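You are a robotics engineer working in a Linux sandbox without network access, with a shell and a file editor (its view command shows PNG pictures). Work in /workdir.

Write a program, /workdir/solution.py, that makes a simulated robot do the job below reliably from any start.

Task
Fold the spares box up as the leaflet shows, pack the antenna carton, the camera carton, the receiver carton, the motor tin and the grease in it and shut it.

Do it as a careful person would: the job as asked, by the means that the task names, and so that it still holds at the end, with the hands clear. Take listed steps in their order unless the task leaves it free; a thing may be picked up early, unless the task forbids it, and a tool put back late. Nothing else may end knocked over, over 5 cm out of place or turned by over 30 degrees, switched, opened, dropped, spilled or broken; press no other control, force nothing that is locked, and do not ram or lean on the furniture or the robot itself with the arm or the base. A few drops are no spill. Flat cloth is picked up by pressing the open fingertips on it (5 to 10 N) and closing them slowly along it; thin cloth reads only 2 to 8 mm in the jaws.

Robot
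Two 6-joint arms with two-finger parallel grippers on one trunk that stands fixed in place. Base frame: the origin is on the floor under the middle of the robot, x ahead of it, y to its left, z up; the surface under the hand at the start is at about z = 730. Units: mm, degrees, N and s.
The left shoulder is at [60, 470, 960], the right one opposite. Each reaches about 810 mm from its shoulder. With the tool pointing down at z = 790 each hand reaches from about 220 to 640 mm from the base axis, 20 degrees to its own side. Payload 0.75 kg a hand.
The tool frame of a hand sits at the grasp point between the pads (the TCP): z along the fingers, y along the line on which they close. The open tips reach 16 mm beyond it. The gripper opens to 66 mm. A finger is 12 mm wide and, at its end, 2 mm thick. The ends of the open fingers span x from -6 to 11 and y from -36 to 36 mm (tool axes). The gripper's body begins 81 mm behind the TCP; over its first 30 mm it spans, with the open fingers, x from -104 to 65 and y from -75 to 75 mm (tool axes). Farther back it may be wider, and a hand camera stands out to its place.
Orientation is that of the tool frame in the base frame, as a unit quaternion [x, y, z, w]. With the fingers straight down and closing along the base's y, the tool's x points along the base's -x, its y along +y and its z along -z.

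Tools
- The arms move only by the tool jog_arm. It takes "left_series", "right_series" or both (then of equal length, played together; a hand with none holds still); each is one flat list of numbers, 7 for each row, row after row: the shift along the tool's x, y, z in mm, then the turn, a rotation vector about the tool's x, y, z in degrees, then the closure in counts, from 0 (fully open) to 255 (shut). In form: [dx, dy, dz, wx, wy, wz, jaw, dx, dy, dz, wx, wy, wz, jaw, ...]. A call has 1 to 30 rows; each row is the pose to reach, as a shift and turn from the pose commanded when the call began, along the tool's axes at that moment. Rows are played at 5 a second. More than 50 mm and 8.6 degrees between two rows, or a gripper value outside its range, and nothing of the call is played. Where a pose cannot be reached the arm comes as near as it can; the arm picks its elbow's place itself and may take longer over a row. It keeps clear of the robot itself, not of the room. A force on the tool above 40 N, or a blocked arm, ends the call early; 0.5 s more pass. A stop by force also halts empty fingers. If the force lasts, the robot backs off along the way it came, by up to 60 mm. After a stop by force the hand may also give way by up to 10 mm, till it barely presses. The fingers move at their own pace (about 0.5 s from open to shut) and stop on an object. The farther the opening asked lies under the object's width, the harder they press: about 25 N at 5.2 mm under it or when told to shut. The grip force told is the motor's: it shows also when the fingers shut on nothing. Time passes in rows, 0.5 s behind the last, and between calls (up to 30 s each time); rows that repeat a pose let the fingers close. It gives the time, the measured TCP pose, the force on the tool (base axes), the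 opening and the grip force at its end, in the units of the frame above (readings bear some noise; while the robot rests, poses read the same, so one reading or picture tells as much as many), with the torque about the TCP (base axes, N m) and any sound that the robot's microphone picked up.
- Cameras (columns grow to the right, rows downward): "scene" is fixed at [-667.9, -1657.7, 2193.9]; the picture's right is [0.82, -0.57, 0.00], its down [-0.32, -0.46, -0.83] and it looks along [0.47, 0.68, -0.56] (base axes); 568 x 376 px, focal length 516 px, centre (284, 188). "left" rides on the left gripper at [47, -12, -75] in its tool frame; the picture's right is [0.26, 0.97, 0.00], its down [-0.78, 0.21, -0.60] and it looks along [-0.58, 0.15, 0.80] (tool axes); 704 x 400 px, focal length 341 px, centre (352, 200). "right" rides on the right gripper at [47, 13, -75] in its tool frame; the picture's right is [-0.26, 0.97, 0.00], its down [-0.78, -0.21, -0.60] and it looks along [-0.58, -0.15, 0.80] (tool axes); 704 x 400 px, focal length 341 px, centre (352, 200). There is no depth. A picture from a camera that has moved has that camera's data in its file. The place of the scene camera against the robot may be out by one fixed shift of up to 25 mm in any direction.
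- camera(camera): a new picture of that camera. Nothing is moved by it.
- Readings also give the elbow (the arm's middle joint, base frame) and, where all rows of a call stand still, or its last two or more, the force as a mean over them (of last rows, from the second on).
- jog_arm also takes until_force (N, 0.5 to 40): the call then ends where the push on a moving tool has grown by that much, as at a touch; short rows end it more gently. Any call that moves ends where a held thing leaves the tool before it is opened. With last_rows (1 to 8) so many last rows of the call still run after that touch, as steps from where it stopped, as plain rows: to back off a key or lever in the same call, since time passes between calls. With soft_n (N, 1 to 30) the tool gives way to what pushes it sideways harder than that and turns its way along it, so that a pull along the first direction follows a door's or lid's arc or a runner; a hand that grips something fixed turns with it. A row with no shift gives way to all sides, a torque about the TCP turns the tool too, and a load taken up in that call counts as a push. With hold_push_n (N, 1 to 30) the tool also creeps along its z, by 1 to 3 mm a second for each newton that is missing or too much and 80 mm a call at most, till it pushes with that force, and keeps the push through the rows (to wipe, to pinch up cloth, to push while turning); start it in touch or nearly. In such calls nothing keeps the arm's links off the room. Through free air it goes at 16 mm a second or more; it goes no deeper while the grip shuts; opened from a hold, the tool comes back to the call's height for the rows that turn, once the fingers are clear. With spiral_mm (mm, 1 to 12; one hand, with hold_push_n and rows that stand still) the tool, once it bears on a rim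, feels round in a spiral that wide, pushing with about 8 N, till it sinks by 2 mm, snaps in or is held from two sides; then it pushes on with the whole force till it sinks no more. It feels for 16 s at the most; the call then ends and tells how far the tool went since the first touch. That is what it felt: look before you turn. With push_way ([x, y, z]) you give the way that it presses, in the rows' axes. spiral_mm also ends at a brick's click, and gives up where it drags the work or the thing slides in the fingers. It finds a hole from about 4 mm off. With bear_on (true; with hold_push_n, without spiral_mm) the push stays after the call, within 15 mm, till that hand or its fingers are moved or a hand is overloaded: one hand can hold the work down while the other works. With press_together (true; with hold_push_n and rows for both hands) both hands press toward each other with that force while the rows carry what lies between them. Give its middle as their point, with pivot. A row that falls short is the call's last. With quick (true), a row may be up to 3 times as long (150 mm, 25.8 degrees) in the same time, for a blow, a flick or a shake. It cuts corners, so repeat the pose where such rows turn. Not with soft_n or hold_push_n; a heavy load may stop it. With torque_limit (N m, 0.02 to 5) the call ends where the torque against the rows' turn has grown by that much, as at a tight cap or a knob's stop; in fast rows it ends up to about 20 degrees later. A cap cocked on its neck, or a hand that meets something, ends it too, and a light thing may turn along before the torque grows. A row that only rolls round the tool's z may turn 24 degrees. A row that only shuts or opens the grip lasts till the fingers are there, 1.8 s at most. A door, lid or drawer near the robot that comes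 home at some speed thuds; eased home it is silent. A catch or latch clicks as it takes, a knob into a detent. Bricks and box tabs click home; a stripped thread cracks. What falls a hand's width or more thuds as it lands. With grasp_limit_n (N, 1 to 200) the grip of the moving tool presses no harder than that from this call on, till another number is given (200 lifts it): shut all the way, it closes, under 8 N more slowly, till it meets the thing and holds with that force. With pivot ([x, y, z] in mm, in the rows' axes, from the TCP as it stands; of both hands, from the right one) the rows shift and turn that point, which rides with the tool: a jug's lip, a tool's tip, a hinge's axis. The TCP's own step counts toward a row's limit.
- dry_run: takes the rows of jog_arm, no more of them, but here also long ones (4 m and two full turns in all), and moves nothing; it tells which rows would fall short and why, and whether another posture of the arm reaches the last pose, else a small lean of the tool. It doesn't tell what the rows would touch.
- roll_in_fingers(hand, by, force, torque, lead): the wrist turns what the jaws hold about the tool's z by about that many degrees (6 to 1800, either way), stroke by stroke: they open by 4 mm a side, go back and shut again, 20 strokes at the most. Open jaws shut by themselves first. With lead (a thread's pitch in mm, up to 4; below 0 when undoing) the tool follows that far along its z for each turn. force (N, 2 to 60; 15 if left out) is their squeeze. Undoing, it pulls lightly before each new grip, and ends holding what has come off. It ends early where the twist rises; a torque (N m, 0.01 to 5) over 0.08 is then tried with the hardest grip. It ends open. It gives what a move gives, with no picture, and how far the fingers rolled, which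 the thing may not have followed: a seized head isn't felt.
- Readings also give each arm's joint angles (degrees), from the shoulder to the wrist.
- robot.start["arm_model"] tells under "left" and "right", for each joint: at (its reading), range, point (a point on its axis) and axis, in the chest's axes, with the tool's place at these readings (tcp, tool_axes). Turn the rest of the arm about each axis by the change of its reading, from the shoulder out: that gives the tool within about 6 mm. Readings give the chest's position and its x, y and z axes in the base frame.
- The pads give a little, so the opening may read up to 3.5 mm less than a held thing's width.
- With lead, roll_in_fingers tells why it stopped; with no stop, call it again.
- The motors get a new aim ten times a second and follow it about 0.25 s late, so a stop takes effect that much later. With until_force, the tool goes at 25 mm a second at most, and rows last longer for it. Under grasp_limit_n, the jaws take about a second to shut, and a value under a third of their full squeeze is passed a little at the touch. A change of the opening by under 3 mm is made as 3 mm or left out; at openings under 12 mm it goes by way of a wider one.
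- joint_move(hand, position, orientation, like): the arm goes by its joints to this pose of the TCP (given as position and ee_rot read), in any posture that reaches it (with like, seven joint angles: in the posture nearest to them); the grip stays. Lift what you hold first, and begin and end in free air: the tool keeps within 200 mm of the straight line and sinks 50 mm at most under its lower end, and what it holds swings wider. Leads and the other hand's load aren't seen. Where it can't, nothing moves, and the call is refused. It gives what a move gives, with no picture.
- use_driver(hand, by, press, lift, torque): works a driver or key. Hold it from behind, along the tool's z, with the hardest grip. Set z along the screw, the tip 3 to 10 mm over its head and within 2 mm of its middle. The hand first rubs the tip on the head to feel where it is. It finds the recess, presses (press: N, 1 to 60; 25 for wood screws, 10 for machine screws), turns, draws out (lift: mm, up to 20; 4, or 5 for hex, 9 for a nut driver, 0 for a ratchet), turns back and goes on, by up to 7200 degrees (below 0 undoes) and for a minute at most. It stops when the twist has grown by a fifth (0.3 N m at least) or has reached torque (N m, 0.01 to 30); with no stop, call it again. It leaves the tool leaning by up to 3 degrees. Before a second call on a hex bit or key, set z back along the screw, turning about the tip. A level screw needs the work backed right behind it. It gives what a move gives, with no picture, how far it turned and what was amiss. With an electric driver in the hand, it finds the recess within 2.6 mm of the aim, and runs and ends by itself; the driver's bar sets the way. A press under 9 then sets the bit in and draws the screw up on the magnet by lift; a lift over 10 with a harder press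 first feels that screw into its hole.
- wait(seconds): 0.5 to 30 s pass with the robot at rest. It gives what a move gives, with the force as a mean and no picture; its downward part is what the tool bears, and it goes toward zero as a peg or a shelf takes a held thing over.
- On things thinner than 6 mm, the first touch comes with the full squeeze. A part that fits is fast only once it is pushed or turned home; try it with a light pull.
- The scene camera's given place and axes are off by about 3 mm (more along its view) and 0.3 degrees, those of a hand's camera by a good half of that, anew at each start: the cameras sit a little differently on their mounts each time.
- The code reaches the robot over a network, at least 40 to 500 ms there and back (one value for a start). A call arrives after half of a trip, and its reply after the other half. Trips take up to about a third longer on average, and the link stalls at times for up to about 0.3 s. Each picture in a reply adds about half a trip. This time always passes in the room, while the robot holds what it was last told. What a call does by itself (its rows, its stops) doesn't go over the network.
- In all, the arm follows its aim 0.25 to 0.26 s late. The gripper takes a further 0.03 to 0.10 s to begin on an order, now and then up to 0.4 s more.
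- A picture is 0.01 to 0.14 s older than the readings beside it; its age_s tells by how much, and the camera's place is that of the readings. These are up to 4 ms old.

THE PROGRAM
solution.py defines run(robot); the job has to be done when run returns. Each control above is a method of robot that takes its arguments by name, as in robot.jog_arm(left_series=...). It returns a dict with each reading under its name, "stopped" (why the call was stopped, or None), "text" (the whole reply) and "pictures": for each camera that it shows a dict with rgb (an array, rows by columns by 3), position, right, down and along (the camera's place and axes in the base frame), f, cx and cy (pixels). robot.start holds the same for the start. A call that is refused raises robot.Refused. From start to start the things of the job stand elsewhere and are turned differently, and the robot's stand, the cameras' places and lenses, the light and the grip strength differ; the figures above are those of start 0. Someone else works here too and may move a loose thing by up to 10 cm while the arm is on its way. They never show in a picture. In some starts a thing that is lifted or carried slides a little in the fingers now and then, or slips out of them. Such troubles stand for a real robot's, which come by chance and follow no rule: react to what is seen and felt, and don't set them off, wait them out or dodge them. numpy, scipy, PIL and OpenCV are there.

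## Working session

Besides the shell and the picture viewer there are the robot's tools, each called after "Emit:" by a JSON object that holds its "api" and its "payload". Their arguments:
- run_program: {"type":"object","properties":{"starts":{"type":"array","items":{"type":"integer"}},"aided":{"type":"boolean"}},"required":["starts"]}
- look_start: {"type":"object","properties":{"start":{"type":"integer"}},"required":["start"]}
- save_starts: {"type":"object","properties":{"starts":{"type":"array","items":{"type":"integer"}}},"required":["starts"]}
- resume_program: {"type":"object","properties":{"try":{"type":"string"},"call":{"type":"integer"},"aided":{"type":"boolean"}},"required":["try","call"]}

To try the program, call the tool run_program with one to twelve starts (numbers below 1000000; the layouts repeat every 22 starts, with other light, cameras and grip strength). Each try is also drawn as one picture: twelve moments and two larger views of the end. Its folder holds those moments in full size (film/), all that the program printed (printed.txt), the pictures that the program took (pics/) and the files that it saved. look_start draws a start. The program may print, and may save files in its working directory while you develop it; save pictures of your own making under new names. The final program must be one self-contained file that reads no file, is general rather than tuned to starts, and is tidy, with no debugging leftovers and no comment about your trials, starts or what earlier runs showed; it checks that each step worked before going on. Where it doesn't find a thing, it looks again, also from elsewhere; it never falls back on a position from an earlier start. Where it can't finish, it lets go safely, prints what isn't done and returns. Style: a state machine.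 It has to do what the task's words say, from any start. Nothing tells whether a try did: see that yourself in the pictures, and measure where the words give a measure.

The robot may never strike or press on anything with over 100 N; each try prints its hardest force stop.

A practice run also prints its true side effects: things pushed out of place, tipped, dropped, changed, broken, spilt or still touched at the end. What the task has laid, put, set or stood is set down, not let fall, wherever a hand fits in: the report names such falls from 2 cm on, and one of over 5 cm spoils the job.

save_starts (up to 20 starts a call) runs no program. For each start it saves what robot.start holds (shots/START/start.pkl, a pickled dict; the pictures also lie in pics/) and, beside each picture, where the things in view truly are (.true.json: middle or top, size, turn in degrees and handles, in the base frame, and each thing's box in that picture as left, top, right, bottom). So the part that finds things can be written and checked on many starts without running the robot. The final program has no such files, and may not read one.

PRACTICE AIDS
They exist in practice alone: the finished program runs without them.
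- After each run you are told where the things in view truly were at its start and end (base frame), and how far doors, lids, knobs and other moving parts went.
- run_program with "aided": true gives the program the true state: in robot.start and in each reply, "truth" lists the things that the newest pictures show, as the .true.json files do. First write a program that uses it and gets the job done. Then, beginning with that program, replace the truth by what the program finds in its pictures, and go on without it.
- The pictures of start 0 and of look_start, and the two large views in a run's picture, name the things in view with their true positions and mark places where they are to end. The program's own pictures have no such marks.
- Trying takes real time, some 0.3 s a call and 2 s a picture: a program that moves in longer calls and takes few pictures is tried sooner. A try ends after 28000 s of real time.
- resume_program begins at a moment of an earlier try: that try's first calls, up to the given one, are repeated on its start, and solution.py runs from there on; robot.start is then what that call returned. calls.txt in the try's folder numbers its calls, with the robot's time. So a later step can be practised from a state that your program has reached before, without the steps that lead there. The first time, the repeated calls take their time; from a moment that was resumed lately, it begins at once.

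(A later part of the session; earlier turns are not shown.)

View /workdir/dev/v.png

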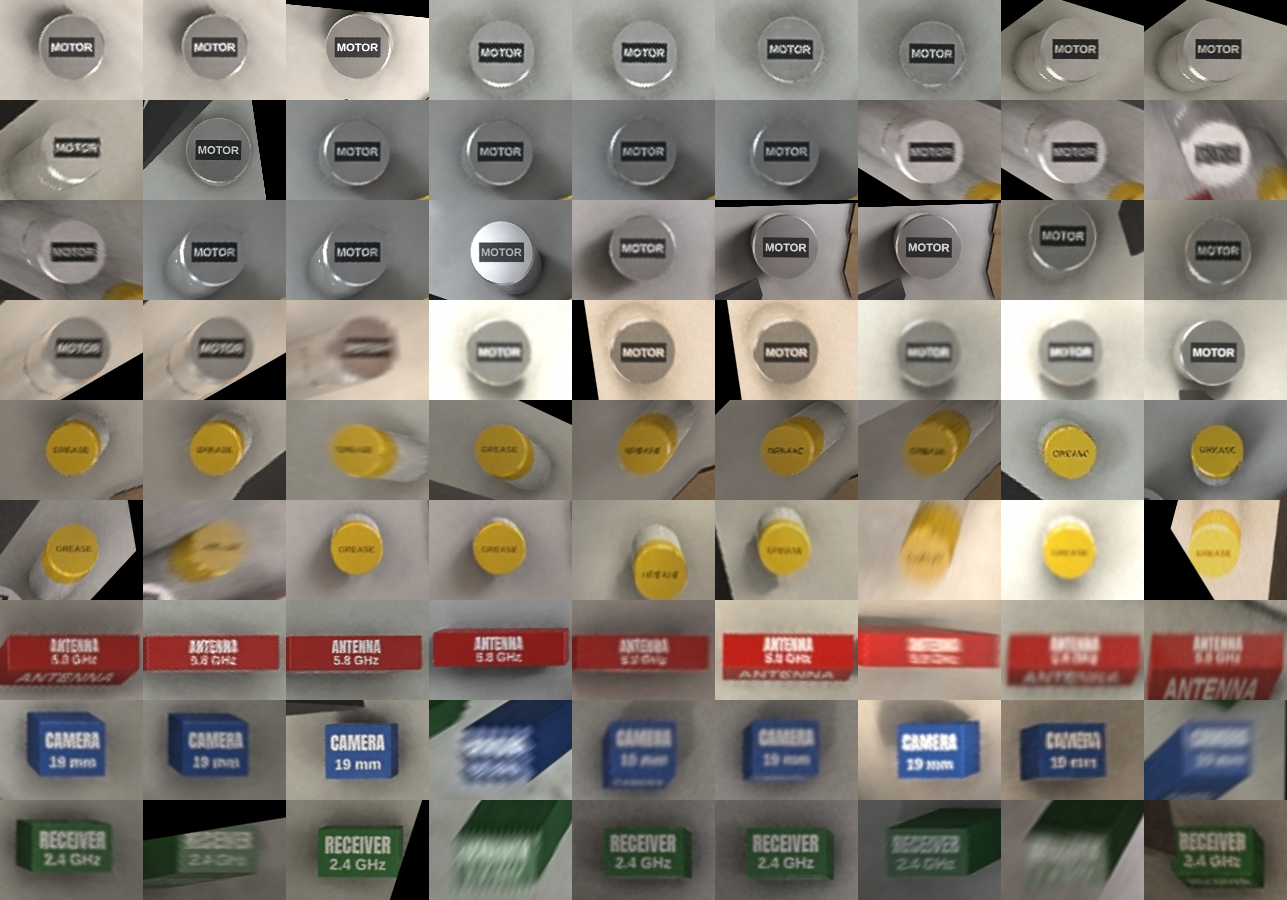

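```bash
cd /workdir/runs; for n in 031 032 033 036; do echo "#### $n"; cut -c1-150 ${n}_start6/printed.txt | grep -v "^{" | head -40; done; sed -n '8,$p' 032_start6/solution.py; grep -n "lift\|let go\|table z\|r=\|back\|sweep" 028_start6/printed.txt 026_start6/printed.txt | cut -c1-160 | cut -d: -f3- | head -50
```

```text
#### 031
#234 loosen |R e=[3.5 -4.1 2.8] F=[-9 -18 10] g=22 box=[342 -31 731]@90
      [3.5 -5.5 19.1] 2.2 [88.4, 85.8, 77.2]
#235 down |R e=[7.9 -2.3 7.3] F=[-8 -18 16] g=27 box=[342 -30 731]@90 IW=72
      [8.3 -5.5 15.2] 0.6 [88.3, 87.1, 71.5]
#236 squeeze |R e=[8.2 2.9 7.3] F=[6 6 3] g=15 box=[343 -30 731]@90 IW=88 WT=79
      [8.6 -0.0 15.8] 23.8 [88.6, 79.0, 88.5]
#237 up |R e=[8.1 2.9 7.4] F=[6 5 -4] g=15
      [8.5 0.1 15.9] 24.0 [88.6, 78.6, 89.1]
#238 pull |R e=[7.6 2.1 7.5] F=[6 12 -3] g=15 box=[343 -31 731]@89 IW=92 WT=77
      [8.0 -0.4 16.1] 21.8 [88.7, 77.1, 91.6]
#239 pull |R e=[7.1 0.8 7.4] F=[2 13 6] g=14 box=[342 -31 731]@89 IW=94 WT=76
      [7.4 -1.5 16.0] 20.3 [88.8, 75.7, 94.0]
#240 lean |R e=[7.2 -0.2 7.5] F=[3 8 6] g=11 box=[342 -32 731]@89 IW=108 FW=90 WT=70
      [7.6 -1.0 15.3] 27.9 [89.7, 69.7, 108.4]
#241 lean |R e=[16.9 -1.9 10.6] F=[-9 -16 13] g=10 box=[350 -32 734]@91 tilt=2 IW=110 BW=2 RS=90
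      [16.6 -1.3 19.9] 23.7 [89.9, 70.5, 109.7]
#242 lean |R e=[14.0 -2.2 5.8] F=[10 6 3] g=9 box=[348 -33 731]@90 WT=71 BW=0
      [14.3 -1.9 14.6] 21.7 [89.9, 70.9, 109.2]
#### 032
#241 down |R e=[7.2 0.2 6.7] F=[-3 -5 19] g=10 RS=90
      [7.6 -0.0 15.0] 25.0 [89.8, 69.8, 108.4] 
#242 down |R e=[7.4 0.1 6.5] F=[-4 -7 25] g=10
      [7.6 0.1 15.1] 24.0 [89.8, 69.7, 108.5] 
#243 down |R e=[7.4 0.1 6.5] F=[-3 -8 31] g=10
      [7.6 0.1 15.1] 23.1 [89.8, 69.7, 108.7] 
#244 down |R e=[7.3 0.3 5.2] F=[-2 -8 32] g=10
      [7.5 0.2 13.8] 23.4 [89.8, 69.6, 108.8] 
#245 down |R e=[7.2 -0.0 4.9] F=[-2 -7 12] g=9 WT=71
      [7.4 0.3 13.6] 21.4 [89.9, 71.0, 109.2] 
#246 open |R e=[0.9 2.3 -0.1] F=[1 3 -3] g=22 WT=70
      [1.0 -6.6 11.1] 0.0 [89.7, 69.7, 108.4] 
#### 033
#247 down |R e=[0.1 0.8 -1.2] F=[-5 -7 2] g=25
      [0.1 -8.7 4.4] 0.0 [89.7, 69.7, 108.4] 
#248 squeeze |R e=[0.0 0.1 -1.3] F=[-5 -8 4] g=8 IW=110
      [0.1 -0.2 4.6] 30.0 [90.0, 70.4, 109.8] 
#249 pull |R e=[0.0 0.0 -1.3] F=[-3 -1 2] g=8
      [0.0 -0.3 4.6] 30.0 [90.0, 70.5, 109.6] 
#250 open |R e=[0.9 -0.4 -1.9] F=[0 2 -5] g=24 IW=108
      [0.9 -9.6 57.2] 0.1 [89.7, 69.7, 108.4] 
#251 over |R e=[-0.3 -0.1 -1.1] F=[1 1 2] g=0
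      [-0.3 4.0 50.9] 21.8 [89.7, 69.7, 108.4] 
#252 press |R e=[-0.7 -0.1 -0.1] F=[-0 -1 15] g=0
      [-0.7 4.0 48.9] 21.4 [89.7, 69.8, 108.2] 
#253 press |R e=[-0.7 -0.1 -0.2] F=[0 -2 23] g=0
      [-0.7 4.0 48.8] 21.5 [89.7, 69.9, 108.2] 
#254 press |R e=[-0.6 -0.2 -0.3] F=[-2 -3 30] g=0
      [-0.6 3.9 48.7] 22.0 [89.7, 70.0, 108.1] 
#255 off |R e=[-0.3 0.4 -3.4] F=[1 0 -4] g=0
      [-0.4 4.4 86.6] 21.1 [89.7, 69.8, 108.1] 
#### 036
#253 cam right
    [89.7, 69.7, 108.3] [342.0, -32.0, 731.0] 0
#254 N12 |L e=[4.3 -0.4 0.0] F=[-1 2 16] g=0 RFE=85 IW=64 WT=52 FW=52 RS=88 LS=86
    [51.9, 52.3, 63.8] [342.0, -32.0, 731.0] 0
#255 N8 |L e=[4.2 -0.5 0.2] F=[0 2 12] g=0
    [51.9, 52.3, 63.8] [342.0, -32.0, 731.0] 0
#256 N4 |L e=[4.2 -0.7 0.4] F=[-1 3 7] g=0
    [51.9, 52.3, 63.8] [342.0, -32.0, 731.0] 0
#257 N0 |L e=[3.8 -1.7 0.8] F=[2 -3 -0] g=0
    [51.9, 52.3, 63.8] [342.0, -32.0, 731.0] 0
#258 z2 |L e=[0.8 -0.6 1.4] F=[5 -6 -6] g=0 box=[342 -32 732]@89
    [51.9, 52.3, 63.8] [342.0, -32.0, 732.0] 0
#259 z4 |L e=[-1.2 1.9 -0.9] F=[5 -6 -6] g=0
    [51.9, 52.3, 63.8] [342.0, -32.0, 732.0] 0
#260 z8 |L e=[-1.1 1.7 -0.6] F=[5 -5 -6] g=0
    [51.9, 52.3, 63.8] [342.0, -32.0, 732.0] 0
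            return W(place(G,h,[0,y,z],Rx(lean)@DOWN,(3,gap/2+1,16)),gap,vec(G,h,[0,fy,fz]))
        def go(tag,*ws,**kw):
            r=f.play(list(ws),0,tag,step=5,**kw); print('     ',fmt(f.at()),r['right_grasp_force'],[b.things['spares box '+n]['now'] for n in ('front wall','wall top','inner wall')], r['text'][-100:] if 'click' in r['text'] else '')
        go('down',B(5.5,9,6,0,-3,-5),B(5.5,9,6,0,-3,-5))
        go('down',B(5.5,9,3,0,0,-10),B(5.5,9,3,0,0,-10))
        go('down',B(5.5,9,3,0,0,-15),B(5.5,9,3,0,0,-15))
        go('down',B(5.5,9,3,0,3,-20),B(5.5,9,3,0,3,-20))
        go('down',B(5.5,9,3,0,0,0),B(5.5,9,3,0,0,0))
        go('open',B(14,12,2,22),B(14,12,2,22))
    finally: b.save()
   table z -0.2 edge at [0.3 0.1 -0.1]
#176 lift |R e=[-28.8 32.5 -4.9] F=[9 9 -4] g=66 box=[321 5 732]@-3 RW=3
   r=21.4 a=104
#177 let go |R e=[-0.6 -0.5 -4.3] F=[10 6 -5] g=66
#181 sweep 172 |R e=[-6.2 3.3 -3.4] F=[-10 -8 8] g=14 RW=5
#182 back |R e=[-1.7 -0.7 -4.3] F=[0 1 -6] g=64
   table z -0.1 edge at [-0.1 1.5 0.0]
#205 lift |R e=[-2.3 5.3 1.2] F=[-0 -4 -4] g=65 box=[339 -31 731]@89 IW=11 WT=12 FW=33
   r=92.0 a=43
#206 let go |R e=[-0.6 0.5 1.0] F=[5 5 -4] g=64 IW=0 WT=-0 FW=11
#211 sweep 88 |R e=[1.7 -1.2 0.5] F=[-3 -7 0] g=65 IW=6 WT=7 FW=84 RFE=89 RS=84 LS=78 LFE=88
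#212 back |R e=[-0.3 -2.0 0.1] F=[1 1 -5] g=64 IW=1 FW=41 RFE=82 LFE=78 WT=1
#216 back |R e=[-2.2 -1.7 -0.9] F=[6 5 -4] g=20 box=[339 -32 731]@89 IW=42 WT=1 FW=30
   table z -0.2 edge at [0.1 -0.5 -0.4]
#111 lift |L e=[2.4 -1.8 2.8] F=[6 2 2] g=66 box=[336 0 731]@1 LS=49
   r=46.2 a=49
#112 let go |L e=[0.0 -0.7 -0.3] F=[6 -5 -4] g=66 LS=21
#117 sweep 174 |L e=[0.0 0.0 0.0] F=[2 -2 1] g=14 !!stopped in row 5 (left hand): the force on the tool passed its limit at 40 N (the r
#118 back |L e=[0.8 -1.4 9.2] F=[-0 -0 -5] g=66 LS=83 LBE=-35 LFE=-35
#124 back |L e=[0.8 -1.7 5.2] F=[-6 9 1] g=20 box=[324 7 732]@-8 LBE=78 LS=83
#132 back |L e=[0.3 -2.8 5.3] F=[-4 7 1] g=20 box=[339 6 732]@0 LFE=78
   table z 0.3 edge at [-0.8 1.8 0.0]
#148 lift |L e=[0.5 0.5 -2.1] F=[13 2 -0] g=66 box=[342 -1 732]@0 LW=39
   r=35.6 a=42
#149 let go |L e=[0.2 -0.6 -1.5] F=[12 -7 -4] g=66 LW=15
#152 sweep 172 |L e=[-0.6 -0.9 0.2] F=[-3 4 10] g=14 LW=172
#153 back |L e=[-0.4 1.6 -2.9] F=[5 -3 -6] g=66 LW=92
   table z 11.1 edge at [-25.1 43.6 27.2]
Traceback (most recent call last):
  File "/workdir/dev/ops2.py", line 29, in lift2
    f.play([A(a) for a in [0,2,5]+list(np.arange(10,top,5.))+[top]],dbg,'lift',step=5)
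```

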